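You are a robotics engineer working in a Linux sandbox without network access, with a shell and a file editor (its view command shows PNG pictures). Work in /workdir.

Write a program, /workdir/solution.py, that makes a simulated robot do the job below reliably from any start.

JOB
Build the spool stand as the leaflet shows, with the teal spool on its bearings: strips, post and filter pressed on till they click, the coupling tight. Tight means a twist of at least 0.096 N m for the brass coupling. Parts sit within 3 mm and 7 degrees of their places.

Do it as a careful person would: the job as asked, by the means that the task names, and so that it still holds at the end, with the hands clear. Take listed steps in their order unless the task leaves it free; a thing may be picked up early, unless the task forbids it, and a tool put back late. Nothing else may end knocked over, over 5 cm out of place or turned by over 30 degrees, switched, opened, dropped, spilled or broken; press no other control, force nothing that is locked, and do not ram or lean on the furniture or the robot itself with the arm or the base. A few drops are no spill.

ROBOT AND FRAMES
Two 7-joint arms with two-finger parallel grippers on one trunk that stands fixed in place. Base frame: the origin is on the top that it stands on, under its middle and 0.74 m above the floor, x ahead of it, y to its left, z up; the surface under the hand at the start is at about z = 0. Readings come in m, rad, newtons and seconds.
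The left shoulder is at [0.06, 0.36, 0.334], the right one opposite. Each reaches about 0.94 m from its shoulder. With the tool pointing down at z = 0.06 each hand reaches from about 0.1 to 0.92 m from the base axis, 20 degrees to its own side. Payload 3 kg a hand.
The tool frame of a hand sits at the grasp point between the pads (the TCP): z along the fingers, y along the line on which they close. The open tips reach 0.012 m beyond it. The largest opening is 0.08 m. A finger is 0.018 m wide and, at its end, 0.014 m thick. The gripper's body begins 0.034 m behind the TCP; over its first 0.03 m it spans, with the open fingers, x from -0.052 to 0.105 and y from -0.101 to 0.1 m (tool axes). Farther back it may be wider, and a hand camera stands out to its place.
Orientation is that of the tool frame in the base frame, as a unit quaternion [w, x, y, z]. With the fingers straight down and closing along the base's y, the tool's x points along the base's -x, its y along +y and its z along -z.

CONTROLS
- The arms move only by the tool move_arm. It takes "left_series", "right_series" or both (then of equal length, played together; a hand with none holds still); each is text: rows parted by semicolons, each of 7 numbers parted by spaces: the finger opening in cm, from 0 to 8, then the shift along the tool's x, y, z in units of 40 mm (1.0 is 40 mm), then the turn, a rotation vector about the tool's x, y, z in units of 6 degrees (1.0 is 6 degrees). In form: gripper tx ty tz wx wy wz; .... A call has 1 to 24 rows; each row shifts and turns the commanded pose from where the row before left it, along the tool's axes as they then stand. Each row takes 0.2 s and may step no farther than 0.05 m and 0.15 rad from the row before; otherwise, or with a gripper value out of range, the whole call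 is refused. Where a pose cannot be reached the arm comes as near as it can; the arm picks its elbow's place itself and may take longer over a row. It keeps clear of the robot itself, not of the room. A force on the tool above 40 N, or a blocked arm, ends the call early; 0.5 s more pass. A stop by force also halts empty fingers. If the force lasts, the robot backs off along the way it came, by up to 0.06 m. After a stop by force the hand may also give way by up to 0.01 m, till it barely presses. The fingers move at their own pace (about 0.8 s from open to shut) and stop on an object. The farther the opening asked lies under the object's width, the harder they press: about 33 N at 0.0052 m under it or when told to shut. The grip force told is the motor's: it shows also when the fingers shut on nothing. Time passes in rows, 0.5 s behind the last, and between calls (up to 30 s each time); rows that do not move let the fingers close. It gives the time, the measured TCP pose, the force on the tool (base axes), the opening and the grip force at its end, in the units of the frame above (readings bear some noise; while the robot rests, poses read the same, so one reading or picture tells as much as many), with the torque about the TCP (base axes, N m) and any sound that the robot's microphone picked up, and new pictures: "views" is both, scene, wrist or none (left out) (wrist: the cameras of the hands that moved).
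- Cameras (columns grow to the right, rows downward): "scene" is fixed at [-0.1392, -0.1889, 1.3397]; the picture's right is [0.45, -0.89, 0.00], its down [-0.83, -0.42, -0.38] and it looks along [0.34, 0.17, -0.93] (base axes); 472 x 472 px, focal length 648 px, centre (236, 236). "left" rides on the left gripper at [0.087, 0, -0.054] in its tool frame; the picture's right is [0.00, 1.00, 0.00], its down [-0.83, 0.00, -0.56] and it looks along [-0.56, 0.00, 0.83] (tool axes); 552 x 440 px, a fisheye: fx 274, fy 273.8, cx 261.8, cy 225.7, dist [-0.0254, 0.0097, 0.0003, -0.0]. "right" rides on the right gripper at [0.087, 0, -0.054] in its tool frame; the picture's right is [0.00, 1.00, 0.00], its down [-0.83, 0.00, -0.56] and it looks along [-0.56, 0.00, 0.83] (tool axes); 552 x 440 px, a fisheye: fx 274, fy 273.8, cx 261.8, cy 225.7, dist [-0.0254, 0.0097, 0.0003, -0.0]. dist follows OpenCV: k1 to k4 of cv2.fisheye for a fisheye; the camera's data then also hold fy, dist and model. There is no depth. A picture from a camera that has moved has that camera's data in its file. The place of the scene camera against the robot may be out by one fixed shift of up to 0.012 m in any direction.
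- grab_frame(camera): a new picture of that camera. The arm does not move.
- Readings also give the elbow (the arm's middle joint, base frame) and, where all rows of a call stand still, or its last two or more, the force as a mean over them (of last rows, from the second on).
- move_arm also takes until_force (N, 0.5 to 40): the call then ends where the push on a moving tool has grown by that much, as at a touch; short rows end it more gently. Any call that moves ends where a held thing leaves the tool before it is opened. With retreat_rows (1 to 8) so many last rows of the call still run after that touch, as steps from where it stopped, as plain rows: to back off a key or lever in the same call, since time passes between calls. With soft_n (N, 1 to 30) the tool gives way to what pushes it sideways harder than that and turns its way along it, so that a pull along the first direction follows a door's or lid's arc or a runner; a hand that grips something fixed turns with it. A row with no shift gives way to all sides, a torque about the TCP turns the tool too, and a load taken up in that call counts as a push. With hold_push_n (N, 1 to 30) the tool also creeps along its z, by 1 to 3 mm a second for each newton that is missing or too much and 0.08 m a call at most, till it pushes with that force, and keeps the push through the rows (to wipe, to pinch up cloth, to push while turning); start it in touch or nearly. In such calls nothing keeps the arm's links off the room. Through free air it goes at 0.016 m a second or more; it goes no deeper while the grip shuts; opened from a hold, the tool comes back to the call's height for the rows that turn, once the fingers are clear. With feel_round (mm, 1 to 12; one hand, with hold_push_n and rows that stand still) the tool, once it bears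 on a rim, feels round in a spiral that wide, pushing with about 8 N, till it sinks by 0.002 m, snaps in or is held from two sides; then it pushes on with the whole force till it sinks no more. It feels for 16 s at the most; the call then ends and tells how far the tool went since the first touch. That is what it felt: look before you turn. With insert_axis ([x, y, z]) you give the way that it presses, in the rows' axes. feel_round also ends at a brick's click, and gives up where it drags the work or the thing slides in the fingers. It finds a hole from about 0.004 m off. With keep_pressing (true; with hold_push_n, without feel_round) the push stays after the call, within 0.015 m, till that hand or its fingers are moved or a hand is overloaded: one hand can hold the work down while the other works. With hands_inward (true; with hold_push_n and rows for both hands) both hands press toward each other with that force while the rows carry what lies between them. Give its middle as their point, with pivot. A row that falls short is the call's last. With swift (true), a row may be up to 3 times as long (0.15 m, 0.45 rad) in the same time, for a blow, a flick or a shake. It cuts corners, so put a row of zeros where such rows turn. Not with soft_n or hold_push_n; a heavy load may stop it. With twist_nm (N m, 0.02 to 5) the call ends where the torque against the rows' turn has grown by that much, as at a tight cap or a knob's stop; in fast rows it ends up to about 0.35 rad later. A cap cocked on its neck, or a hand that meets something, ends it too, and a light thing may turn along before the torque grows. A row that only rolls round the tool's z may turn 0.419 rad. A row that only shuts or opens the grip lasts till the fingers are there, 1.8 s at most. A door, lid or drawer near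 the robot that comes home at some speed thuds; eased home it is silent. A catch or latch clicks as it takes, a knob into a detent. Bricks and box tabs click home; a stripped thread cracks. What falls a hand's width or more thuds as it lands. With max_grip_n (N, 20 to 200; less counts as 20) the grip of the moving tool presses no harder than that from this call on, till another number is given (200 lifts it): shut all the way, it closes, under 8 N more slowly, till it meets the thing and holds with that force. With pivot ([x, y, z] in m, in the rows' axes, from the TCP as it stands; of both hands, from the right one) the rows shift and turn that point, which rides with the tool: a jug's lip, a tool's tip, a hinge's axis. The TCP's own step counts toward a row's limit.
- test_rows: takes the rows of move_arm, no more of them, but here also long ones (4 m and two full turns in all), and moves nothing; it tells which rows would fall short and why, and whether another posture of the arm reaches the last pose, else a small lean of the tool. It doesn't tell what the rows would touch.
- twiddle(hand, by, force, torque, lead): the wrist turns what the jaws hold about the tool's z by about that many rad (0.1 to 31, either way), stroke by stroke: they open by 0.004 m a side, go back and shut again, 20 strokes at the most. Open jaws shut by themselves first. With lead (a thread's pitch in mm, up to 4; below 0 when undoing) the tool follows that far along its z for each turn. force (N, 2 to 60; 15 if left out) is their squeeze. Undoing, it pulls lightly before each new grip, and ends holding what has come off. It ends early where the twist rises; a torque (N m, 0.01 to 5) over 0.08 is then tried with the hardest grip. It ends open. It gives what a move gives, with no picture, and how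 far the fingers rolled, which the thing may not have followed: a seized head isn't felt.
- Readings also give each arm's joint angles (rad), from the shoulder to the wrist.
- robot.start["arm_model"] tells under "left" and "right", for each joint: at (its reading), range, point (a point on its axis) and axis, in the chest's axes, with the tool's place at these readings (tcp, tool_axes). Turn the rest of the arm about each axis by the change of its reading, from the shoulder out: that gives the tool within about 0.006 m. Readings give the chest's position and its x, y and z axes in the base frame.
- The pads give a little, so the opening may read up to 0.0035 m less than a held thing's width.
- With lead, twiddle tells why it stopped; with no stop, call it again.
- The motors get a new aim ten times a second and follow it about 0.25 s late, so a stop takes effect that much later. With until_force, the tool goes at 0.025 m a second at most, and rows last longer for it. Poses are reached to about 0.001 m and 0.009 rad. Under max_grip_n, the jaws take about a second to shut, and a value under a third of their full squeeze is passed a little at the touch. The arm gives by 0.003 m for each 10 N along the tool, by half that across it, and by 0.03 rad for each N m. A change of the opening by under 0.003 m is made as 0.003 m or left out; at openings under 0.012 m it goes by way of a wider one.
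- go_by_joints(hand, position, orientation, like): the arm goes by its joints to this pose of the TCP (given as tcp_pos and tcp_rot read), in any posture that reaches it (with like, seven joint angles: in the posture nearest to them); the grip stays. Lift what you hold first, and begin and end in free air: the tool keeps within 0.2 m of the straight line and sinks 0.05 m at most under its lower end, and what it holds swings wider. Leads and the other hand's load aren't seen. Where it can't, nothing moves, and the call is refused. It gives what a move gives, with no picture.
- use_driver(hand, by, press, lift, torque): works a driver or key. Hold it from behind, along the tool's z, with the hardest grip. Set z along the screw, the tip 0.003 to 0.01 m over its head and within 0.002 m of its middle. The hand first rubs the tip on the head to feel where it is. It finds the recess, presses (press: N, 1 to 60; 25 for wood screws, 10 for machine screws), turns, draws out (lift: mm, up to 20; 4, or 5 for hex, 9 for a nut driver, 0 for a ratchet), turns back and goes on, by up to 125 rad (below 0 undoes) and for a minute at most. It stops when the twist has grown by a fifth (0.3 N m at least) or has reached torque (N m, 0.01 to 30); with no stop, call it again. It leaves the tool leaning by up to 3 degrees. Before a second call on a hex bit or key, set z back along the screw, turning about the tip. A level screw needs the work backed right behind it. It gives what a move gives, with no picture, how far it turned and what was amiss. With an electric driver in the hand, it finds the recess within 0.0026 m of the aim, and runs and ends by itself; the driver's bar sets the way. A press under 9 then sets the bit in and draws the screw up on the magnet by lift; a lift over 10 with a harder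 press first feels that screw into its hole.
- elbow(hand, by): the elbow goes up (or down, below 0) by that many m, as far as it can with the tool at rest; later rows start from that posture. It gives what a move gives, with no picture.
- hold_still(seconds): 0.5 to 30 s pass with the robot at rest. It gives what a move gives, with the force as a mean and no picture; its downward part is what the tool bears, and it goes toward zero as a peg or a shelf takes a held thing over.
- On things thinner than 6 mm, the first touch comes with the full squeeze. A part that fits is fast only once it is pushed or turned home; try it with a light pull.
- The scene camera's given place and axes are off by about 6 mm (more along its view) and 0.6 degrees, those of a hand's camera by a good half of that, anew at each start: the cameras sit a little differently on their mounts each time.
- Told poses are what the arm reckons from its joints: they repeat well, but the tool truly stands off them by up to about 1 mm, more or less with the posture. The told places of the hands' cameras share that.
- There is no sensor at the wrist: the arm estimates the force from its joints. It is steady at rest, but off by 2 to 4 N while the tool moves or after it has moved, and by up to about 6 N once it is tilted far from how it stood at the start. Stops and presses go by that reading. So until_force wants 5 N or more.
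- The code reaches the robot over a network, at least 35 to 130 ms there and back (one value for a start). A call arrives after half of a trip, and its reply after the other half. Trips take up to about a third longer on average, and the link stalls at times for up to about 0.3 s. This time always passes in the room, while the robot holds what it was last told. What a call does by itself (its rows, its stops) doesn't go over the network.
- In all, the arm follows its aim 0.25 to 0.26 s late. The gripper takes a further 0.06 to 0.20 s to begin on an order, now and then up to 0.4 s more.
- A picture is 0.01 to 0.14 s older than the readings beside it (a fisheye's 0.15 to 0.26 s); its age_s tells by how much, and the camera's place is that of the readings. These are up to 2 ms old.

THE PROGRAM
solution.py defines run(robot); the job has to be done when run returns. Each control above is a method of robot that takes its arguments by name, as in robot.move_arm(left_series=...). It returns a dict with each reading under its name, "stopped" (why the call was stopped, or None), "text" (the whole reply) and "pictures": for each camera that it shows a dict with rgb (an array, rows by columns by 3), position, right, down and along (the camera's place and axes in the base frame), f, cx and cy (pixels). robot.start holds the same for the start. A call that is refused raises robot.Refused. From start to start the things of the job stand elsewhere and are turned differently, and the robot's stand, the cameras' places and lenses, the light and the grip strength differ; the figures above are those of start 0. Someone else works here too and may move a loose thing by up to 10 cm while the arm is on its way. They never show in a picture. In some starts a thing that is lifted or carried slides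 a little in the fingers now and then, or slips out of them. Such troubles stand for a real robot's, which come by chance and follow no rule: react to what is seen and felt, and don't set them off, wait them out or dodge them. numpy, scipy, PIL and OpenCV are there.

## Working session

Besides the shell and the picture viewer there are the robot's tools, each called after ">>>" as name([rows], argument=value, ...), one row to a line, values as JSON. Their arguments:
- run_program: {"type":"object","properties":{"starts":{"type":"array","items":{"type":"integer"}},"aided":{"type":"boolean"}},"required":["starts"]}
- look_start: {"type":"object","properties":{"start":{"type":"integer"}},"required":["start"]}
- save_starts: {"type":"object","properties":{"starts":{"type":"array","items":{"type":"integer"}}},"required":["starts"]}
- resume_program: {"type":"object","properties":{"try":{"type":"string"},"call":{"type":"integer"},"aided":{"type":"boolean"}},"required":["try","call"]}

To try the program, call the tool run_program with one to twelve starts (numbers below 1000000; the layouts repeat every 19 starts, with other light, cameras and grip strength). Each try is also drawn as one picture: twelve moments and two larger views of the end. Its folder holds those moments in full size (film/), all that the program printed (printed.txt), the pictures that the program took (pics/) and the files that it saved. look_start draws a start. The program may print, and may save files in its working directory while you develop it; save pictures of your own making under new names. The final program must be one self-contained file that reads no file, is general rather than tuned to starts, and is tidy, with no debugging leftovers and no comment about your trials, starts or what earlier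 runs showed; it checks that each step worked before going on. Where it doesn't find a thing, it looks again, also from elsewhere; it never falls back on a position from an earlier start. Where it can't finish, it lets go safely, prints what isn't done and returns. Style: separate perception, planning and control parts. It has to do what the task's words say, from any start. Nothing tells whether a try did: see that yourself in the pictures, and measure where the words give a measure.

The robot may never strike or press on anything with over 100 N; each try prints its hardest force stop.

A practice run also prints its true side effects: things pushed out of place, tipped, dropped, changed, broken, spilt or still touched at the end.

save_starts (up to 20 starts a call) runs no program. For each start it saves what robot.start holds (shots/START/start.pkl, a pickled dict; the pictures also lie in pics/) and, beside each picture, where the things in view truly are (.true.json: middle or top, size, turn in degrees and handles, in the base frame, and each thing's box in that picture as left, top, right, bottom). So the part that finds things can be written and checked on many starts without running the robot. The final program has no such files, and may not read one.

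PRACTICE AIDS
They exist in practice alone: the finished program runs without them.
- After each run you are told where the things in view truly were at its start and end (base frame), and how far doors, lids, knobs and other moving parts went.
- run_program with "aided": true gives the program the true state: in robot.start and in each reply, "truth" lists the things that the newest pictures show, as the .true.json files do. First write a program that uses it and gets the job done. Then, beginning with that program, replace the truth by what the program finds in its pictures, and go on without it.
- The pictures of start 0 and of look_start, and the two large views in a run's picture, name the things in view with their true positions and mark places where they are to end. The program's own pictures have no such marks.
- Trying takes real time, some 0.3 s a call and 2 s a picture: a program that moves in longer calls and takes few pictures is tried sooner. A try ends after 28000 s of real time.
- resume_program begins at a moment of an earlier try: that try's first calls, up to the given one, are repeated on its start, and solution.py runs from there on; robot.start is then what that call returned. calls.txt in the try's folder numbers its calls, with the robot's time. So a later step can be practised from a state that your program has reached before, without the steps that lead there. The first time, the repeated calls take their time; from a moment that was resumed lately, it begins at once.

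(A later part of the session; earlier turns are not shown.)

```bash
cd /workdir; cat runs/087_start123/calls.txt | head -400 | awk '{printf "%s | ", $0} NR%4==0 {print ""}' | cut -c1-260; ls runs/087_start123/pics | head -300 | tr '\n' ' '
```

```text
1 2.3 s hold_still | 2 2.4 s grab_frame | 3 2.5 s grab_frame | 4 4.4 s move_arm | 
5 5.5 s hold_still | 6 5.6 s grab_frame | 7 7.3 s move_arm | 8 8.4 s hold_still | 
9 8.5 s grab_frame | 10 11.0 s move_arm | 11 12.1 s hold_still | 12 12.2 s grab_frame | 
13 14.0 s move_arm | 14 15.0 s hold_still | 15 15.1 s grab_frame | 16 31.5 s go_by_joints | 
17 33.9 s go_by_joints | 18 35.5 s go_by_joints | 19 37.0 s move_arm | 20 38.1 s hold_still | 
21 38.2 s grab_frame | 22 40.5 s go_by_joints | 23 42.5 s go_by_joints | 24 43.6 s hold_still | 
25 43.6 s grab_frame | 26 46.2 s go_by_joints | 27 47.0 s go_by_joints | 28 48.1 s hold_still | 
29 48.2 s grab_frame | 30 51.1 s go_by_joints | 31 53.6 s go_by_joints | 32 55.7 s go_by_joints | 
33 57.2 s move_arm | 34 58.3 s hold_still | 35 58.4 s grab_frame | 36 60.4 s go_by_joints | 
37 62.0 s go_by_joints | 38 63.9 s go_by_joints | 39 64.7 s move_arm | 40 65.8 s hold_still | 
41 65.8 s grab_frame | 42 67.2 s go_by_joints | 43 69.3 s go_by_joints | 44 71.4 s go_by_joints | 
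45 72.3 s go_by_joints | 46 73.2 s move_arm | 47 74.3 s hold_still | 48 74.4 s grab_frame | 
49 105.7 s move_arm | 50 107.0 s move_arm | 51 108.2 s go_by_joints | 52 110.5 s go_by_joints | 
53 112.8 s go_by_joints | 54 114.2 s move_arm | 55 115.0 s move_arm | 56 116.0 s hold_still | 
57 116.1 s grab_frame | 58 117.2 s move_arm | 59 118.2 s hold_still | 60 118.3 s grab_frame | 
61 120.1 s move_arm | 62 121.3 s move_arm | 63 122.6 s move_arm | 64 123.6 s move_arm | 
65 124.7 s hold_still | 66 124.7 s grab_frame | 67 126.2 s move_arm | 68 127.0 s go_by_joints | 
69 128.7 s go_by_joints | 70 130.2 s move_arm | 71 131.3 s move_arm | 72 132.9 s move_arm | 
73 134.2 s move_arm | 74 135.5 s move_arm | 75 136.5 s move_arm | 76 137.6 s hold_still | 
77 137.6 s grab_frame | 78 139.1 s move_arm | 79 140.5 s move_arm | 80 141.2 s go_by_joints | 
81 143.7 s go_by_joints | 82 145.0 s move_arm | 83 145.8 s move_arm | 84 146.8 s hold_still | 
85 146.9 s grab_frame | 86 147.9 s move_arm | 87 149.0 s hold_still | 88 149.1 s grab_frame | 
89 150.9 s move_arm | 90 152.1 s move_arm | 91 157.5 s move_arm | 92 158.7 s move_arm | 
93 160.1 s move_arm | 94 161.0 s move_arm | 95 162.1 s hold_still | 96 162.2 s grab_frame | 
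97 175.5 s move_arm | 98 176.9 s move_arm | 99 178.4 s go_by_joints | 100 180.0 s go_by_joints | 
101 182.2 s go_by_joints | 102 183.6 s move_arm | 103 184.3 s move_arm | 104 185.4 s hold_still | 
105 185.4 s grab_frame | 106 186.6 s move_arm | 107 187.6 s hold_still | 108 187.7 s grab_frame | 
109 189.5 s move_arm | 110 190.8 s move_arm | 111 192.2 s move_arm | 112 193.2 s move_arm | 
113 194.2 s hold_still | 114 194.3 s grab_frame | 115 196.2 s go_by_joints | 116 197.0 s go_by_joints | 
117 198.3 s move_arm | 118 201.3 s move_arm | 119 203.5 s move_arm | 120 207.4 s move_arm | 
121 208.8 s move_arm | 122 210.0 s move_arm | 123 211.4 s go_by_joints | 124 212.7 s move_arm | 
125 213.7 s move_arm | 126 215.8 s move_arm | 127 217.0 s move_arm | 128 218.3 s move_arm | 
129 219.3 s move_arm | 130 220.4 s hold_still | 131 220.4 s grab_frame | 132 223.6 s go_by_joints | 
133 226.4 s go_by_joints | 134 227.2 s move_arm | 135 228.4 s hold_still | 136 228.4 s grab_frame | 
137 229.8 s go_by_joints | 138 230.5 s move_arm | 139 231.6 s hold_still | 140 231.7 s grab_frame | 
141 248.9 s go_by_joints | 142 249.7 s move_arm | 143 250.7 s hold_still | 144 250.8 s grab_frame | 
145 252.1 s go_by_joints | 146 252.9 s move_arm | 147 253.9 s hold_still | 148 254.0 s grab_frame | 
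149 255.9 s go_by_joints | 150 258.1 s go_by_joints | 151 259.4 s move_arm | 152 260.5 s hold_still | 
153 260.5 s grab_frame | 154 262.0 s go_by_joints | 155 264.3 s go_by_joints | 156 266.5 s go_by_joints | 
157 267.9 s move_arm | 158 269.0 s hold_still | 159 269.0 s grab_frame | 160 271.4 s go_by_joints | 
161 272.8 s move_arm | 162 273.8 s hold_still | 163 273.9 s grab_frame | 164 281.2 s move_arm | 
165 282.7 s move_arm | 166 285.2 s go_by_joints | 167 287.7 s go_by_joints | 168 289.2 s move_arm | 
169 290.0 s move_arm | 170 291.1 s hold_still | 171 291.1 s grab_frame | 172 292.4 s move_arm | 
173 293.5 s hold_still | 174 293.6 s grab_frame | 175 295.4 s move_arm | 176 296.8 s move_arm | 
177 298.1 s move_arm | 178 299.1 s move_arm | 179 300.1 s hold_still | 180 300.2 s grab_frame | 
181 303.2 s move_arm | 182 306.2 s go_by_joints | 183 309.1 s move_arm | 184 340.7 s go_by_joints | 
185 342.2 s go_by_joints | 186 343.1 s move_arm | 187 344.2 s hold_still | 188 344.3 s grab_frame | 
189 347.3 s go_by_joints | 190 348.7 s move_arm | 191 349.7 s hold_still | 192 349.8 s grab_frame | 
193 353.1 s go_by_joints | 194 354.4 s move_arm | 195 355.5 s hold_still | 196 355.6 s grab_frame | 
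197 358.2 s move_arm | 198 360.0 s go_by_joints | 199 361.9 s go_by_joints | 200 363.5 s go_by_joints | 
201 364.5 s move_arm | 202 365.5 s hold_still | 203 365.6 s grab_frame | 204 368.2 s go_by_joints | 
205 370.9 s go_by_joints | 206 372.2 s move_arm | 207 373.3 s hold_still | 208 373.3 s grab_frame | 
209 375.7 s go_by_joints | 210 377.8 s go_by_joints | 211 379.1 s move_arm | 212 380.2 s hold_still | 
213 380.3 s grab_frame | 214 382.1 s move_arm | 215 384.9 s go_by_joints | 216 388.0 s go_by_joints | 
217 391.1 s go_by_joints | 218 392.5 s move_arm | 219 393.5 s move_arm | 220 395.1 s move_arm | 
221 396.2 s move_arm | 222 397.6 s move_arm | 223 398.5 s move_arm | 224 399.6 s hold_still | 
225 399.7 s grab_frame | 226 407.1 s move_arm | 227 410.1 s go_by_joints | 228 413.0 s go_by_joints | 
229 414.4 s move_arm | 230 415.1 s move_arm | 231 416.2 s hold_still | 232 416.3 s grab_frame | 
233 417.4 s move_arm | 234 418.4 s hold_still | 235 418.5 s grab_frame | 236 420.3 s move_arm | 
237 421.5 s move_arm | 238 422.8 s move_arm | 239 423.8 s move_arm | 240 424.9 s hold_still | 
241 424.9 s grab_frame | 242 426.4 s move_arm | 243 428.1 s go_by_joints | 244 429.5 s move_arm | 
245 432.5 s move_arm | 246 434.6 s move_arm | 247 440.1 s move_arm | 248 441.5 s move_arm | 
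249 442.5 s move_arm | 250 444.4 s go_by_joints | 251 445.7 s move_arm | 252 446.8 s move_arm | 
253 448.8 s move_arm | 254 450.0 s move_arm | 255 451.3 s move_arm | 256 452.3 s move_arm | 
257 453.4 s hold_still | 258 453.4 s grab_frame | 259 455.2 s move_arm | 260 456.8 s go_by_joints | 
261 458.3 s go_by_joints | 262 459.0 s move_arm | 263 460.1 s hold_still | 264 460.2 s grab_frame | 
265 463.1 s go_by_joints | 266 466.0 s go_by_joints | 267 466.8 s move_arm | 268 467.9 s hold_still | 
269 467.9 s grab_frame | 270 470.6 s go_by_joints | 271 472.3 s go_by_joints | 272 474.0 s go_by_joints | 
273 475.6 s go_by_joints | 274 476.7 s hold_still | 275 476.7 s grab_frame | 276 484.1 s go_by_joints | 
277 486.0 s go_by_joints | 278 488.0 s go_by_joints | 279 489.9 s go_by_joints | 280 490.7 s move_arm | 
281 491.8 s hold_still | 282 491.8 s grab_frame | 283 493.4 s go_by_joints | 284 494.2 s move_arm | 
285 495.3 s hold_still | 286 495.3 s grab_frame | 287 497.6 s go_by_joints | 288 498.8 s move_arm | 
289 499.8 s hold_still | 290 499.9 s grab_frame | 291 503.1 s go_by_joints | 292 506.0 s go_by_joints | 
293 507.4 s move_arm | 294 508.4 s hold_still | 295 508.5 s grab_frame | 296 511.0 s go_by_joints | 
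297 512.4 s move_arm | 298 513.4 s hold_still | 299 513.5 s grab_frame | 300 515.2 s move_arm | 
301 516.6 s move_arm | 302 518.0 s go_by_joints | 303 519.5 s go_by_joints | 304 520.8 s move_arm | 
305 521.6 s move_arm | 306 522.7 s hold_still | 307 522.7 s grab_frame | 308 523.8 s move_arm | 
309 524.8 s hold_still | 310 524.9 s grab_frame | 311 526.9 s move_arm | 312 528.1 s move_arm | 
313 529.4 s move_arm | 314 530.4 s move_arm | 315 531.5 s hold_still | 316 531.5 s grab_frame | 
317 532.6 s move_arm | 318 534.8 s move_arm | 319 536.4 s go_by_joints | 320 538.1 s go_by_joints | 
321 538.9 s move_arm | 322 540.6 s go_by_joints | 323 542.4 s go_by_joints | 324 543.6 s move_arm | 
325 544.3 s move_arm | 326 545.5 s hold_still | 327 545.6 s grab_frame | 328 545.7 s grab_frame | 
329 546.8 s move_arm | 330 547.9 s hold_still | 331 547.9 s grab_frame | 332 548.0 s grab_frame | 
333 550.1 s move_arm | 334 551.3 s move_arm | 335 552.4 s move_arm | 336 553.8 s move_arm | 
337 554.8 s move_arm | 338 555.8 s hold_still | 339 555.9 s grab_frame | 340 556.0 s grab_frame | 
341 559.9 s go_by_joints | 342 561.4 s go_by_joints | 343 564.0 s go_by_joints | 344 566.4 s go_by_joints | 
345 567.5 s move_arm | 346 569.0 s go_by_joints | 347 570.5 s go_by_joints | 348 571.7 s go_by_joints | 
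349 572.5 s move_arm | 350 573.7 s hold_still | 351 573.8 s grab_frame | 352 573.9 s grab_frame | 
353 575.4 s move_arm | 354 576.5 s hold_still | 355 576.5 s grab_frame | 356 576.6 s grab_frame | 
357 577.6 s move_arm | 358 578.3 s move_arm | 359 579.1 s move_arm | 360 580.0 s move_arm | 
361 580.8 s move_arm | 362 583.5 s move_arm | 363 585.2 s move_arm | 364 586.6 s move_arm | 
365 587.5 s move_arm | 366 588.6 s hold_still | 367 588.9 s grab_frame | 368 588.9 s grab_frame | 
369 592.0 s move_arm | 370 593.3 s move_arm | 371 595.8 s go_by_joints | 372 597.9 s go_by_joints | 
373 600.9 s go_by_joints | 374 603.9 s go_by_joints | 375 605.3 s move_arm | 376 606.0 s move_arm | 
377 607.1 s hold_still | 378 607.2 s grab_frame | 379 608.2 s move_arm | 380 609.2 s hold_still | 
381 609.3 s grab_frame | 382 611.1 s move_arm | 383 612.3 s move_arm | 384 613.7 s move_arm | 
385 614.6 s move_arm | 386 615.7 s hold_still | 387 615.8 s grab_frame | 388 618.5 s go_by_joints | 
389 619.9 s move_arm | 390 620.8 s move_arm | 391 622.4 s move_arm | 392 623.6 s move_arm | 
393 624.9 s move_arm | 394 625.9 s move_arm | 395 627.0 s hold_still | 396 627.0 s grab_frame | 
397 628.3 s move_arm | 398 631.1 s go_by_joints | 399 634.0 s go_by_joints | 400 635.4 s move_arm | 
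000_left.json 000_left.png 000_right.json 000_right.png 000_scene.json 000_scene.png 002_left.json 002_left.png 003_right.json 003_right.png 007_right.json 007_right.png 010_left.json 010_left.png 014_left.json 014_left.png 017_right.json 017_right.png 025_left.json 025_left.png 030_left.json 030_left.png 035_left.json 035_left.png 042_right.json 042_right.png 050_right.json 050_right.png 058_right.json 058_right.png 069_right.json 069_right.png 072_right.json 072_right.png 079_right.json 079_right.png 092_right.json 092_right.png 1001_left.json 1001_left.png 1002_right.json 1002_right.png 1017_left.json 1017_left.png 1018_right.json 1018_right.png 101_right.json 101_right.png 1021_left.json 1021_left.png 1022_right.json 1022_right.png 1028_left.json 1028_left.png 1029_right.json 1029_right.png 1041_left.json 1041_left.png 1042_right.json 1042_right.png 104_right.json 104_right.png 1069_right.json 1069_right.png 1072_right.json 1072_right.png 1078_right.json 1078_right.png 1090_left.json 1090_left.png 1091_right.json 1091_right.png 1094_left.json 1094_left.png 1095_right.json 1095_right.png 1103_left.json 1103_left.png 1104_right.json 1104_right.png 1114_left.json 1114_left.png 1115_right.json 1115_right.png 1118_left.json 1118_left.png 1119_right.json 1119_right.png 1131_left.json 1131_left.png 1132_right.json 1132_right.png 1140_right.json 1140_right.png 1143_right.json 1143_right.png 1149_right.json 1149_right.png 114_right.json 114_right.png 1160_right.json 1160_right.png 1169_right.json 1169_right.png 1172_right.json 1172_right.png 1178_right.json 1178_right.png 1191_left.json 1191_left.png 1192_right.json 1192_right.png 1195_left.json 1195_left.png 1196_right.json 1196_right.png 1203_left.json 1203_left.png 1204_right.json 1204_right.png 1217_left.json 1217_left.png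 1218_right.json 1218_right.png 1222_left.json 1222_left.png 1223_right.json 1223_right.png 1230_left.json 1230_left.png 1231_right.json 1231_right.png 125_left.json 125_left.png 1284_left.json 1284_left.png 1285_right.json 1285_right.png 128_left.json 128_left.png 1297_right.json 1297_right.png 1300_right.json 1300_right.png 1306_right.json 1306_right.png 1317_right.json 1317_right.png 1326_left.json 1326_left.png 1329_left.json 1329_left.png 1335_left.json 1335_left.png 1345_left.json 1345_left.png 1346_right.json 1346_right.png 1349_left.json 1349_left.png 134_left.json 134_left.png 1350_right.json 1350_right.png 1357_left.json 1357_left.png 1358_right.json 1358_right.png 1378_left.json 1378_left.png 1379_right.json 1379_right.png 1382_left.json 1382_left.png 1383_right.json 1383_right.png 1395_left.json 1395_left.png 1396_right.json 1396_right.png 1404_right.json 1404_right.png 1407_right.json 1407_right.png 1413_right.json 1413_right.png 1421_left.json 1421_left.png 1422_right.json 1422_right.png 1425_left.json 1425_left.png 1426_right.json 1426_right.png 1437_left.json 1437_left.png 1438_right.json 1438_right.png 154_left.json 154_left.png 159_left.json 159_left.png 164_left.json 164_left.png 169_left.json 169_left.png 173_left.json 173_left.png 178_left.json 178_left.png 185_left.json 185_left.png 189_left.json 189_left.png 198_left.json 198_left.png 201_left.json 201_left.png 208_left.json 208_left.png 218_left.json 218_left.png 222_left.json 222_left.png 226_left.json 226_left.png 234_right.json 234_right.png 239_right.json 239_right.png 245_right.json 245_right.png 258_left.json 258_left.png 265_left.json 265_left.png 268_left.json 268_left.png 275_left.json 275_left.png 293_left.json 293_left.png 299_left.json 299_left.png 305_left.json 305_left.png 311_left.json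 311_left.png 318_left.json 318_left.png 323_left.json 323_left.png 327_left.json 327_left.png 332_left.json 332_left.png 336_left.json 336_left.png 345_left.json 345_left.png 348_left.json 348_left.png 354_left.json 354_left.png 365_left.json 365_left.png 366_right.json 366_right.png 370_left.json 370_left.png 371_right.json 371_right.png 378_left.json 378_left.png 379_right.json 379_right.png 390_left.json 390_left.png 391_right.json 391_right.png 394_left.json 394_left.png 395_right.json 395_right.png 407_left.json 407_left.png 408_right.json 408_right.png 418_left.json 418_left.png 422_left.json 422_left.png 428_left.json 428_left.png 437_left.json 437_left.png 444_left.json 444_left.png 447_left.json 447_left.png 
```

View /workdir/runs/087_start123/film.png

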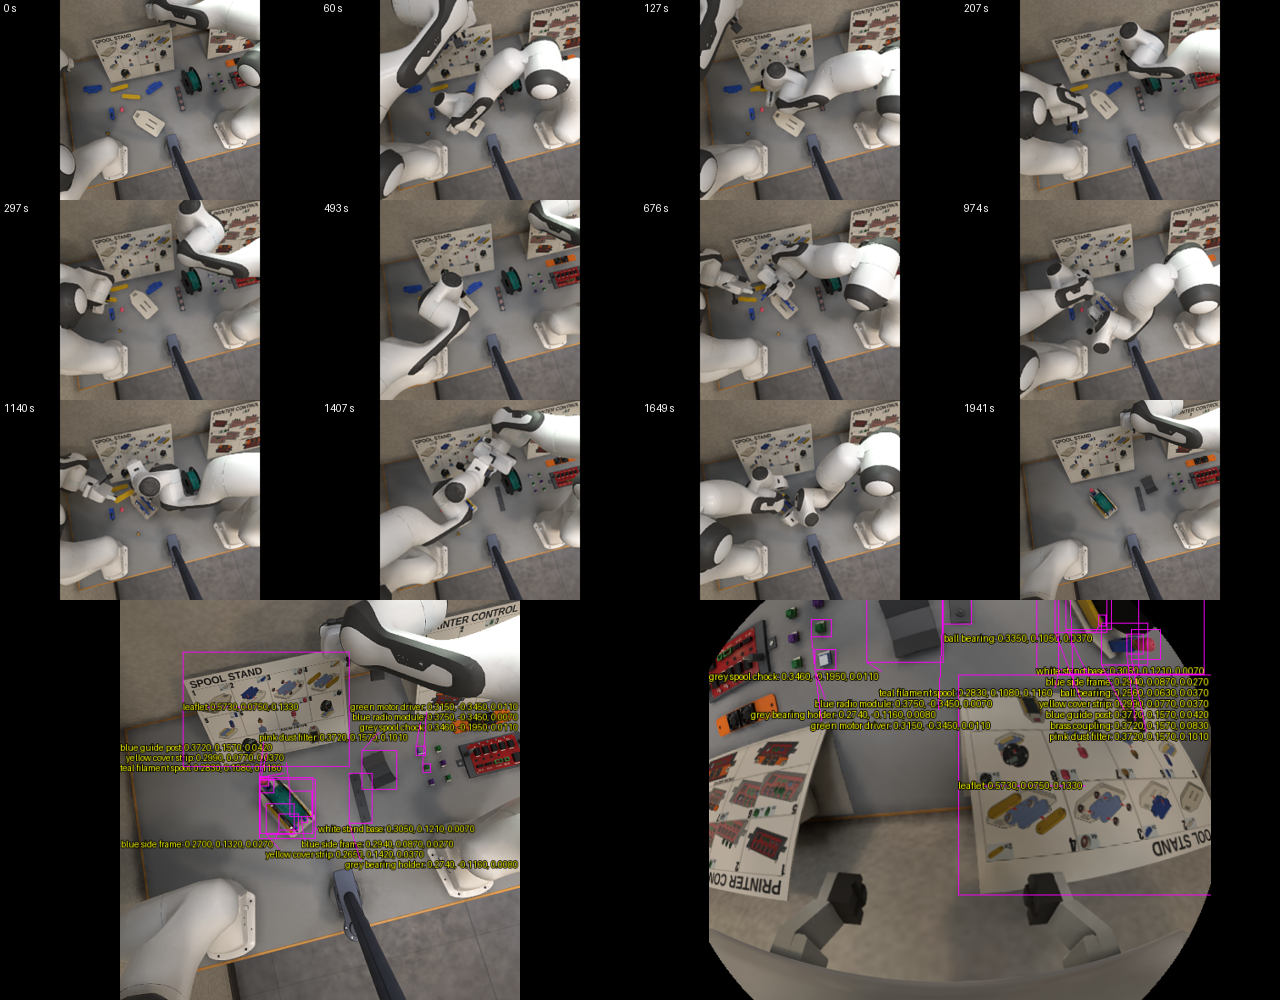

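```bash
cd /workdir; cat dev/src/60_arm.py; cat dev/src/30_cell.py
```

```text
# ======================================================================================
# Control: moving one arm
# ======================================================================================

class Link:
    """The line to the robot; keeps its latest readings and counts the clicks that it has heard."""

    def __init__(self, robot):
        self.robot = robot
        self.readings = dict(robot.start)
        self.clicks = 0

    def call(self, name, **arguments):
        try:
            reply = getattr(self.robot, name)(**arguments)
        except self.robot.Refused as refusal:
            raise Trouble(f"{name} was refused: {refusal}") from None
        self.readings.update(reply)
        self.clicks += bool(re.search(r"heard:.*(snap|click)", reply.get("text", "")))
        return reply


class Arm:
    """One arm: its readings, its grip and its straight and joint moves."""

    def __init__(self, link, side):
        self.link, self.side = link, side
        self.kinematics = Kinematics(side, link.readings)
        self.aim = self.pose            # the commanded pose, as far as it can be told
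        self.grip = self.opening        # the opening last commanded
        self.way_out = []               # the poses by which the hand gets out of close quarters

    def reading(self, name):
        return np.array(self.link.readings[f"{self.side}_{name}"])

    @property
    def pose(self):
        return pose_of(Rotation.from_quat(np.roll(self.reading("tcp_rot"), -1)).as_matrix(), self.reading("tcp_pos"))

    @property
    def joints(self):
        return self.reading("joint angles")

    @property
    def opening(self):
        return float(self.reading("gripper_width"))

    def check_grip(self):
        if self.grip == 0 and self.opening < 3 * MM:
            raise Trouble(f"the {self.side} hand is shut and empty")

    def play(self, poses, grips=None, **options):
        """Sends the poses as rows; gives the last reply."""
        rows, before = [], self.aim
        for pose, grip in zip(poses, grips or [self.grip] * len(poses)):
            step = inverse(before) @ pose
            numbers = [np.clip(grip * 100, 0, 8), *step[:3, 3] / 0.04, *rotvec(step) / (6 * DEG)]
            rows.append(" ".join(f"{n:.5f}" for n in numbers))
            before, self.grip = pose, grip
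        for first in range(0, len(rows), 24):
            reply = self.link.call("move_arm", **{f"{self.side}_series": "; ".join(rows[first:first + 24])}, **options)
            if reply["stopped"]:
                break
        distance, angle = apart(self.pose, before)
        gave_way = reply["stopped"] or distance > 12 * MM or angle > 4 * DEG
        self.aim = blend(before, self.pose, 1 if gave_way else 0.4)
        self.check_grip()
        return reply

    def line(self, *goals, step=0.025, **options):
        """Moves straight through the goals, by this step for each row."""
        poses = [p for a, b in zip((self.aim, *goals), goals) for p in between(a, b, step, min(0.12, step * 12))]
        return self.play(poses, **options)

    def reach(self, *goals, **options):
        """A straight move that has to arrive."""
        reply = self.line(*goals, **options)
        distance, angle = apart(self.pose, goals[-1])
        if reply["stopped"] or distance > 5 * MM or angle > 3 * DEG:
            raise Trouble(f"the {self.side} arm ended {distance / MM:.0f} mm short: {reply['stopped']}")

    def creep(self, goal, run):
        """Comes to the goal along the run (a shift in the base frame) in short moves, each of which sharpens the aim."""
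        for share in np.linspace(1, 0, 5):
            self.reach(shift(*-share * np.asarray(run)) @ goal, step=0.006)

    def advance(self, vector, step=0.002, **options):
        """Shifts the hand by a vector in the base frame."""
        return self.line(shift(*vector) @ self.aim, step=step, **options)

    def set_grip(self, opening, force=200):
        """Opens or shuts the fingers and waits for them."""
        return self.play([self.aim] * 2, [opening] * 2, max_grip_n=force)

    def leave(self):
        """Gets out of close quarters, slowly at first."""
        way, self.way_out = self.way_out, []
        if way:
            self.line(between(self.aim, way[0], 0.02, 1)[0], step=0.005)
            self.line(*way)

    def twiddle(self, angle, torque, pitch):
        """Turns what is between the fingers along its thread and opens them; tells whether it met the torque."""
        reply = self.link.call("twiddle", hand=self.side, by=angle, force=20, torque=torque, lead=pitch / MM)
        self.aim, self.grip = self.pose, self.opening
        return bool(reply["stopped"])

    def swing(self, path):
        """Goes by the joints through these postures, in short legs; a leg that is refused is done in rows."""
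        before = self.joints
        for posture in path:
            legs = int(np.ceil(np.abs((posture - before) / [0.7, 0.6, 0.9, 0.7, 1.2, 1.0, 1.8]).max()))
            for start, joints in itertools.pairwise(np.linspace(before, posture, legs + 1)):
                goal = self.kinematics.tool(joints)
                quaternion = np.roll(Rotation.from_matrix(goal[:3, :3]).as_quat(), 1)
                try:
                    reply = self.link.call("go_by_joints", hand=self.side, position=goal[:3, 3].tolist(),
                                           orientation=quaternion.tolist(), like=joints.tolist())
                except Trouble:
                    self.reach(*self.kinematics.frames(np.linspace(start, joints, 7)[1:])[:, 7])
                    continue
                self.aim = self.pose if reply["stopped"] else goal
                self.check_grip()
                if reply["stopped"]:
                    raise Trouble(f"the {self.side} arm was stopped on its way: {reply['stopped']}")
            before = posture


# ======================================================================================
# Perception: what is known of the room and the things in it
# ======================================================================================

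TABLE = Boxes.spans((-400, 1200, -1500, 1500, -100, 0))
CAMERA_POLE = Boxes.spans((-60, 48, -48, 48, 0, 70), (-150, 55, -45, 45, 70, 130), (-250, 20, -120, 45, 130, 1300))
AIR = np.array([(0.03, -1, 0), (1, 1, 0.58)])           # two corners of the space in which the hands move

# What stays behind when a part is taken, in the part's axes: the spool's chock, and a piece of the bearings' holder.
STANDS = {"spool": Boxes.spans((-54, 54, -84, -61, -38, 38)),
          "bearing": Boxes.spans((-22, 22, -22, 22, -14.5, -10.5), (-6.5, 6.5, -6.5, 6.5, -14.5, 2))}

# How far seated parts may be off their places, and the point about which a frame leans in its slot.
PLAY = {"frame": (0.2, 0.25, 0.2, 0.25, 1.5, 0.3), "bearing": (0.1, 0.1, 1.5, 1, 1, 0), "post": (0.2, 0.3),
        "coupling": (0.2, 0.2, 0.6, 0.3, 0.3, 8)}
FRAME_FOOT = np.array([0, -30, PLATE / 2]) * MM


class Part(Body):
    """A body of the kit; while a hand holds it, with its grasp, and with the pick and the pose that it was taken from."""

    def __init__(self, kind, pose, leans=False):
        self.kind, self.name, self.grasp, self.origin = kind, kind.name, None, None
        self.spread = LEANING if leans else LYING       # of its place while it lies about
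        super().__init__(kind.shape, pose, self.spread)

    def hand_to(self, carrier, pose, *spread):
        self.carrier, self.place = carrier, Guess(pose, spread)

    def boxes(self):
        return self.shape.boxes.moved(self.pose())


class Cell:
    """The fixed obstacles and the parts."""

    def __init__(self, hands):
        """Till the survey has told more, only the air between and above the hands counts as free."""
        self.left_edge = max(hands["left"][1, 3] + 0.125, 0.49)
        self.far_edge = max(hand[0, 3] for hand in hands.values()) + 0.07
        self.fixtures = Boxes.spans((100, 1200, -1500, 1500, 0, 190))
        self.stands = {}        # the chock and the holder, by the parts that were found on them
        self.open_air = AIR     # the space low over the open table, in which parts are carried
        self.parts = []
        self.fitted = {}        # the part of each step that is on its seat
        self.done = set()       # the steps whose part is also fast, as far as it has to be
        self.hints = []         # places near which lost parts may be
        self.vain_nudges = 0    # how often in a row a part has been nudged in vain
        self.workplace = None   # the pose of the base that was last found good for the work

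    @property
    def base(self):
        return self.of_kind("base")[0]

    def with_parts(self, parts):
        """A cell like this one with only those parts in it."""
        twin = copy.copy(self)
        twin.parts, twin.fitted = parts, {step: part for step, part in self.fitted.items() if part in parts}
        return twin

    def movables(self):
        """The parts that may be moved out of the way."""
        return [part for part in self.lying() if part not in self.stands]

    def enter(self, kind, pose, leans=False):
        part = Part(kind, pose, leans)
        self.parts.append(part)
        if kind.name == "spool" or kind.name == "bearing" and abs(pose[2, 3] - kind.rests[0][2, 3]) < 1.6 * MM and not leans:
            self.stands[part] = STANDS[kind.name].moved(pose)
        return part

    def seat(self, part, seat, spin=UPRIGHT):
        pivot = FRAME_FOOT * (part.name == "frame")
        part.carrier, part.place = seat.carrier, Guess(seat.pose @ spin, PLAY.get(part.name, (0, 0)), pivot)
        self.fitted[seat.step] = part

    def lose(self, part, near):
        """Forgets a part that is not where it was thought to be, and all that sat on it."""
        for other in [other for other in self.parts if other.carrier is part]:
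            self.lose(other, near)
        self.parts.remove(part)
        if not part.origin:
            self.stands.pop(part, None)
        self.fitted = {step: other for step, other in self.fitted.items() if other is not part}
        self.done &= set(self.fitted)
        self.hints.append(np.array([near[0], near[1], 0]))

    def next_step(self):
        return next((step for step in STEPS if step not in self.done), None)

    def missing(self):
        return [kind for kind in KINDS.values() if len(self.of_kind(kind.name)) < kind.count]

    def of_kind(self, name):
        return [part for part in self.parts if part.name == name]

    def held_by(self, side):
        return next((part for part in self.parts if part.carrier == side), None)

    def carried(self):
        return self.held_by("left") or self.held_by("right")

    def lying(self, *names):
        """The parts on the table: all but the base, or those with these names."""
        return [part for part in self.parts if part.carrier is None and (part.name in names if names else part.name != "base")]

    def standing(self):
        return [part for part in self.parts if part.carrier not in SIDES]

    def landmarks(self):
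        """The parts that are fast on the base and tell its place well."""
        return [part for step, part in self.fitted.items() if step in self.done and part.name in ("frame", "bearing", "post")]

    def rails(self):
        """The frames in the base with what sits on them."""
        return [part for part in self.fitted.values() if part.name in ("frame", "bearing", "strip")]

    def room(self):
        walls = Boxes.spans((-400, 1200, self.left_edge / MM + 5, 2000, 0, 1500), (self.far_edge / MM + 5, 2000, -1500, 1500, 0, 1500))
        return sum(self.stands.values(), CAMERA_POLE + walls + self.fixtures)

    def obstacles(self, without=(), table=TABLE):
        return sum((part.boxes() for part in self.standing() if part not in without), table + self.room())

    def may_lie(self, body):
        """Whether a body could lie where it is: on the table or the base, and clear of the fixtures and the other parts."""
        middle, bottom = body.middle(), apply(body.pose(), body.shape.corners)[:, 2].min()
        others = [part for part in self.standing() if part.name != "base" or middle[2] < BASE_TOP * MM]
        boxes = sum((part.boxes() for part in others), self.fixtures.grown(-6 * MM) + CAMERA_POLE)
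        afloat = bottom > 12.5 * MM and self.base.boxes().distances(middle[None] * (1, 1, 0)).min() > 0
        within = -0.1 < middle[0] < self.far_edge and middle[1] < self.left_edge and bottom > -4 * MM
        nearest = min(1.3 * body.shape.radius, 0.02)
        double = any(np.linalg.norm(middle - other.middle()) < nearest for other in self.standing() if other.shape is body.shape)
        return within and not afloat and not double and boxes.distances(middle[None]).min() > 3 * MM

    def may_have_gone(self, part):
        """Whether a part is loose, or sits on the stand without being fast or held by another."""
        steps = {one: step for step, one in self.fitted.items()}
        if part not in steps or steps[part] not in self.done:
            return part.name != "base"
        follower = {"frame": ("bearing", *steps[part][1:], 1), "bearing": ("strip", *steps[part][1:2])}.get(part.name)
        return bool(follower) and follower not in self.fitted


def furnish(cell, views, far_views):
    """Enters the walls, the leaflet, the base and the spool into the cell."""
    left_edge, far_edge = find_table_edges(views + far_views)
    base_score, base = first_of(find(KINDS["base"], views)) or (0, None)
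    spool_score, spool = find_spool(views, KINDS["spool"].rests[0])
    if None in (left_edge, far_edge) or base_score < 0.6 or spool_score < 0.5:
        raise Trouble("the table's edges, the base or the spool are not in sight")
    score, leaflet = find_leaflet(views, far_edge, base.middle()[1])
    if score < 0.4:
        raise Trouble("the leaflet is not in sight")
    # To the right of the spool lie the things of another job, with a leaflet of their own.
    corner = apply(leaflet.pose(), (0.21, 0, 0))
    other_leaflet = Boxes.spans((0, 900, 0, 297, -200, 2)).moved(shift(*corner) @ turn(z=-np.pi / 2) @ turn(x=LEAFLET_SLOPE))
    other_things = Boxes.spans((250, 600, -1200, spool.middle()[1] / MM - 75, 0, 45))
    cell.left_edge, cell.far_edge = left_edge, far_edge
    cell.fixtures = LEAFLET.boxes.moved(leaflet.pose()) + other_leaflet + other_things
    cell.open_air = np.array([(0.16, spool.middle()[1] + 0.06, 0), (leaflet.pose()[0, 3] - 0.02, left_edge - 0.08, 0.3)])
    cell.enter(KINDS["base"], base.pose())
    cell.enter(KINDS["spool"], label_first(views, spool))


def label_first(views, spool):
    """The spool's pose with its axis towards its label."""
    return spool.pose() @ turn(y=np.pi * (label_side(views, spool) < 0))


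def refit_spool(cell, views):
    """Corrects the places of the spool and its chock, once the cameras are calibrated."""
    spool = cell.lying("spool")[0]
    fit([view.steadied(0.7, 0.1) for view in views], [spool], cell.parts, (10, 7, 4, 2.5, 2))
    cell.stands[spool] = STANDS["spool"].moved(spool.pose())


def find_loose(cell, kind, views):
    """Enters the missing parts of this kind that the views show lying in their usual way."""
    for score, body in find(kind, views, cell.standing()):
        if score > 0.3 and kind in cell.missing() and cell.may_lie(body):
            cell.enter(kind, body.pose())


def strays(cell, kind, views):
    """What may be parts of this kind that lie in whatever way, on the table or on the base, as (score, body)."""
    if kind.name == "spool":
        return [find_spool(views, rest) for rest in kind.rests]
    rests = kind.rests + [shift(z=BASE_TOP * MM) @ kind.resting(attitude) for attitude in kind.attitudes]
    found = [(score, body) for score, body in find(kind, views, cell.standing(), rests) if cell.may_lie(body)]
    if not found or found[0][0] < 0.88:
        found += find(kind, views, cell.standing(), [kind.resting(turn(x=k * np.pi / 6)) for k in range(12)], leaning=True)
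    return found


def find_strays(cell, kind, views, place):
    """Enters the missing parts that lie near the place; those farther off are noted for a closer look."""
    for score, body in sorted(strays(cell, kind, views), key=lambda one: -one[0]):
        if score > (0.5 if kind.name == "spool" else 0.2) and kind in cell.missing() and cell.may_lie(body):
            if np.linalg.norm((body.middle() - place)[:2]) > 0.08:
                return cell.hints.append(body.middle() * (1, 1, 0))
            pose = label_first(views, body) if kind.name == "spool" else body.pose()
            cell.enter(kind, pose, leans=body.place.spread[3] > DEG or score < 0.45)


def seek_on_seat(cell, views, part):
    """Seeks a part on its seat and on the way there; gives the agreement (None if it is hidden) and how it stands off the seat."""
    seated, found = part.place, []
    for height in np.array([0, 4, 8, 12]) * MM:
        part.place = Guess(shift(z=height) @ seated.prior, (2, 3))
        edges = fit(views, [part], cell.parts)
        part.place.prior = seated.prior
        found += [(agreement(edges, part) - 10 * height, part.place.offset())] * in_sight(edges, part)
        if not found or found[-1][0] > 0.7:
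            break
    part.place = seated
    return max(found, key=lambda one: one[0], default=(None, np.zeros(6)))


def find_on_seat(cell, seat, views):
    """Enters a part that is missing, or was taken to lie just there, if the views show it on its seat; tells whether they do."""
    kind = KINDS[seat.name]
    mistaken = [part for part in cell.lying(kind.name) if np.linalg.norm(part.middle() - apply(seat.at(), kind.shape.middle)) < 0.012]
    if not mistaken and kind not in cell.missing():
        return False
    trial = cell.with_parts([part for part in cell.parts if part not in mistaken] + [Part(kind, UPRIGHT)])
    trial.seat(trial.parts[-1], seat)
    if (seek_on_seat(trial, views, trial.parts[-1])[0] or 0) > 0.6:
        cell.parts, cell.fitted = trial.parts, trial.fitted
    return seat.step in cell.fitted


def follow_base(cell, views):
    """Corrects the base's place; tells whether the views bear it out."""
    base, group, known = cell.base, [cell.base, *cell.landmarks()], cell.base.pose()

    def match(pose):
        base.hand_to(None, pose, *LYING)
        return agreement(track(views, group, cell.parts, {base: NUDGED}), base, 100), base.pose()

    matches = [match(known)]
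    if matches[0][0] < 0.65:
        matches += [match(body.pose()) for _, body in find(KINDS["base"], views)[:2]]
    score, pose = max(matches, key=lambda one: one[0])
    base.hand_to(None, pose if score > 0.5 else known, *LYING)
    return score > 0.55


def has_gone(cell, part, views):
    if part.carrier:
        score, _ = seek_on_seat(cell, views, part)
        return score is not None and score < 0.2
    edges = fit(views, [part.doubt(*part.spread)], cell.parts, (5, 3, 2))
    return in_sight(edges, part, 24) and agreement(edges, part) < (0.7 if part.spread is LEANING else 0.45)


def revise(cell, views, place):
    """Brings the cell up to date by views of a place: where the base is, which parts are gone, and which turn up."""
    def near(part, distance):
        return part in cell.parts and np.linalg.norm((part.middle() - place)[:2]) < distance

    views = [view.steadied(0.7, 0.1) for view in views]
    stand_seen = near(cell.base, 0.1) and follow_base(cell, views)
    for part in cell.standing():
        if near(part, 0.13) and (stand_seen or not part.carrier) and cell.may_have_gone(part) and has_gone(cell, part, views):
            cell.lose(part, part.middle())
    for step in STEPS if stand_seen else ():
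        if step not in cell.fitted and not find_on_seat(cell, seat_of(cell, step), views):
            break
    for kind in cell.missing():
        find_strays(cell, kind, views, place)
```

```bash
cd /workdir; cat dev/src/65_crew.py; cat dev/src/80_task.py
```

```text
# ======================================================================================
# Control: both arms in the cell
# ======================================================================================

# Spreads of a part between the pads: just gripped, measured, and after it has slid.
GRIPPED = (2, 0.4, 2, 1.5, 4, 1.5)
HELD = (0.5, 0.2, 0.5, 1, 1.5, 1)
SLIPPED = (6, 1, 6, 2, 15, 6)


class Crew:
    """Both arms and their cameras, with what is known of the cell."""

    def __init__(self, robot):
        self.link = Link(robot)
        self.arms = {side: Arm(self.link, side) for side in SIDES}
        self.kinematics = {side: arm.kinematics for side, arm in self.arms.items()}
        self.homes = {side: arm.joints for side, arm in self.arms.items()}
        self.rng = np.random.default_rng(0)
        self.waiting_postures = {side: waiting_postures(self.kinematics[side], self.rng) for side in SIDES}
        self.troubles = 0       # how often the task at hand has failed
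        self.forget()

    def forget(self):
        self.lenses = {side: Guess(LENS, (5, 0.6)) for side in SIDES}
        self.cell = Cell({side: arm.pose for side, arm in self.arms.items()})

    def note_troubles(self, troubles):
        """The more often a task has failed, the more readily it is tried in other ways."""
        self.troubles = troubles
        for side, kinematics in self.kinematics.items():
            kinematics.whim, kinematics.taste = 0.7 * troubles, self.rng.normal(size=7)
            kinematics.shunned = kinematics.shunned + [self.arms[side].pose] if troubles > 1 else []

    def tools(self, trusted=None):
        """Where the hands are told to be; a fit leaves the trusted one there and takes all else from it."""
        return {side: Guess(arm.pose, (0, 0) if side == trusted else (1.2, 0.15) if trusted else (0.4, 0.08))
                for side, arm in self.arms.items()}

    def look(self, *sides, trusted=None):
        """New views from these hands, taken once the arms have come to rest."""
        self.link.call("hold_still", seconds=0.5)
        tools, openings = self.tools(trusted), {side: arm.opening for side, arm in self.arms.items()}
        return [View(self.link.call("grab_frame", camera=side)["pictures"][side], side, self.lenses[side], tools, openings)
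                for side in sides]

    def clearance(self, side, opening=None):
        """The clearance of an arm as if the other were not there. A hand with a load keeps low over the open table."""
        cell, opening, part = self.cell, opening or self.arms[side].opening, self.cell.held_by(side)
        if not part:
            return Clearance(self.kinematics[side], opening, cell.obstacles())
        air = cell.open_air + np.array([[-0.02], [0.02]]) * self.troubles
        return Clearance(self.kinematics[side], opening, cell.obstacles(), part.shape.boxes.moved(part.place.pose), air)

    def route(self):
        """An empty route that starts where the arms are."""
        joints = {side: arm.joints for side, arm in self.arms.items()}
        return Route({side: self.clearance(side) for side in SIDES}, joints, self.waiting_postures, self.rng)

    def go(self, route):
        if not route:
            raise Trouble("the arms find no free way")
        for side, postures, straight in route.moves:
            if straight:
                self.arms[side].reach(self.kinematics[side].tool(postures[-1]), step=0.03)
            else:
                self.arms[side].swing(postures)

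    def travel(self, side, line):
        """Brings an arm to the start of a line."""
        self.go(self.route().to(side, line.first, then=line.postures))

    def go_and_look(self, side, target, distances, slants, penalty):
        """Takes a camera to where it has the target in sight; tells whether there is such a place."""
        postures = plan_looks(self.clearance(side), viewpoints(target, distances, slants), penalty, self.arms[side].joints)
        route = first_of(self.route().to(side, posture) for posture in itertools.islice(postures, 0, 15, 3))
        if route:
            self.go(route)
        return bool(route)

    def sight(self, sides, parts, trusted):
        """Takes pictures and corrects the places of the parts by them; those that lie or are held have to be there."""
        views = self.look(*sides, trusted=trusted)
        loose = {part: SLIPPED if part.carrier else np.maximum(NUDGED, part.spread) for part in parts if not isinstance(part.carrier, Part)}
        edges = track(views, parts, self.cell.parts, loose)
        for part in loose:
            part.doubt(*HELD if part.carrier else part.spread)
            if agreement(edges, part) < (0.3 * in_sight(edges, part) if part.carrier else 0.4):
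                raise Trouble(f"the {part.name} is not where it should be")
        return views


# ======================================================================================
# Control: the job as a whole
# ======================================================================================

PATIENCE = 10           # how many troubles one step may have


def do_step(crew, step):
    cell = crew.cell
    seat = seat_of(cell, step)
    if cell.carried() and (cell.carried().name != seat.name or step in cell.fitted):
        put_back(crew, cell.carried())
    if step in cell.fitted:
        part = cell.fitted[step]
        fitting = min(all_fittings(cell, crew.kinematics, seat), key=lambda way: way.cost - 5 * (way.hold is part.grasp), default=None)
        if not fitting:
            raise Trouble(f"there is no way to the {seat.name}")
        crew.arms[fitting.side].set_grip(fitting.hold.opening)
    else:
        part, fitting = fetch(crew, seat)
    job = Job(crew, part, seat, fitting)
    job.bring()
    FITTERS[seat.name](job)
    cell.done.add(step)


def back_off(crew):
    """Forgets what has slipped out of a hand, opens the hands that carry nothing, and gets both out of close quarters."""
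    for arm in crew.arms.values():
        part = crew.cell.held_by(arm.side)
        if part and arm.opening < part.grasp.width / 2:
            crew.cell.lose(part, arm.pose[:3, 3])
        if arm.grip == 0 and not crew.cell.held_by(arm.side):
            arm.set_grip(arm.opening + 8 * MM)
    for arm in crew.arms.values():
        arm.leave()


def recover(crew):
    """Gets clear and looks how things stand. A part with which a step keeps failing is put back, to be taken afresh."""
    back_off(crew)
    review(crew)
    if crew.troubles % 3 == 0:
        empty_hands(crew)


def withdraw(crew):
    """Takes both hands well up and away from the work."""
    def route_for(sides):
        route = crew.route()
        for side in sides:
            route = route and route.retired(side, lambda posture: crew.kinematics[side].tool(posture)[2, 3] > 0.35)
        return route

    crew.go(first_of(map(route_for, itertools.permutations(SIDES))))


def persist(crew, task, recovery=recover):
    """Does a task; after a trouble, or a fit or plan that has broken down, recovers and starts it anew."""
    for troubles in range(PATIENCE):
        crew.note_troubles(troubles)
        try:
            if troubles:
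                recovery(crew)
            return task(crew)
        except (Trouble, ValueError, LookupError) as trouble:
            print(f"{type(trouble).__name__}: {trouble}.")
    raise Trouble("there have been too many troubles")


def do_next_step(crew):
    cell = crew.cell
    if cell.workplace is None or np.dot(apart(cell.workplace, cell.base.pose()), (1, 0.1)) > 0.025:
        place_base(crew)
    if crew.troubles < 2:
        free_small_parts(crew)
    do_step(crew, cell.next_step())


def run(robot):
    crew = Crew(robot)
    try:
        persist(crew, take_stock, start_over)
        while crew.cell.next_step():
            persist(crew, do_next_step)
        print("The stand is built.")
    except Trouble as trouble:
        print(f"Giving up: {trouble}. Not done:", ", ".join(step[0] for step in STEPS if step not in crew.cell.done))
    for task in (back_off, empty_hands, withdraw):
        with contextlib.suppress(Trouble):
            persist(crew, task, back_off)
```

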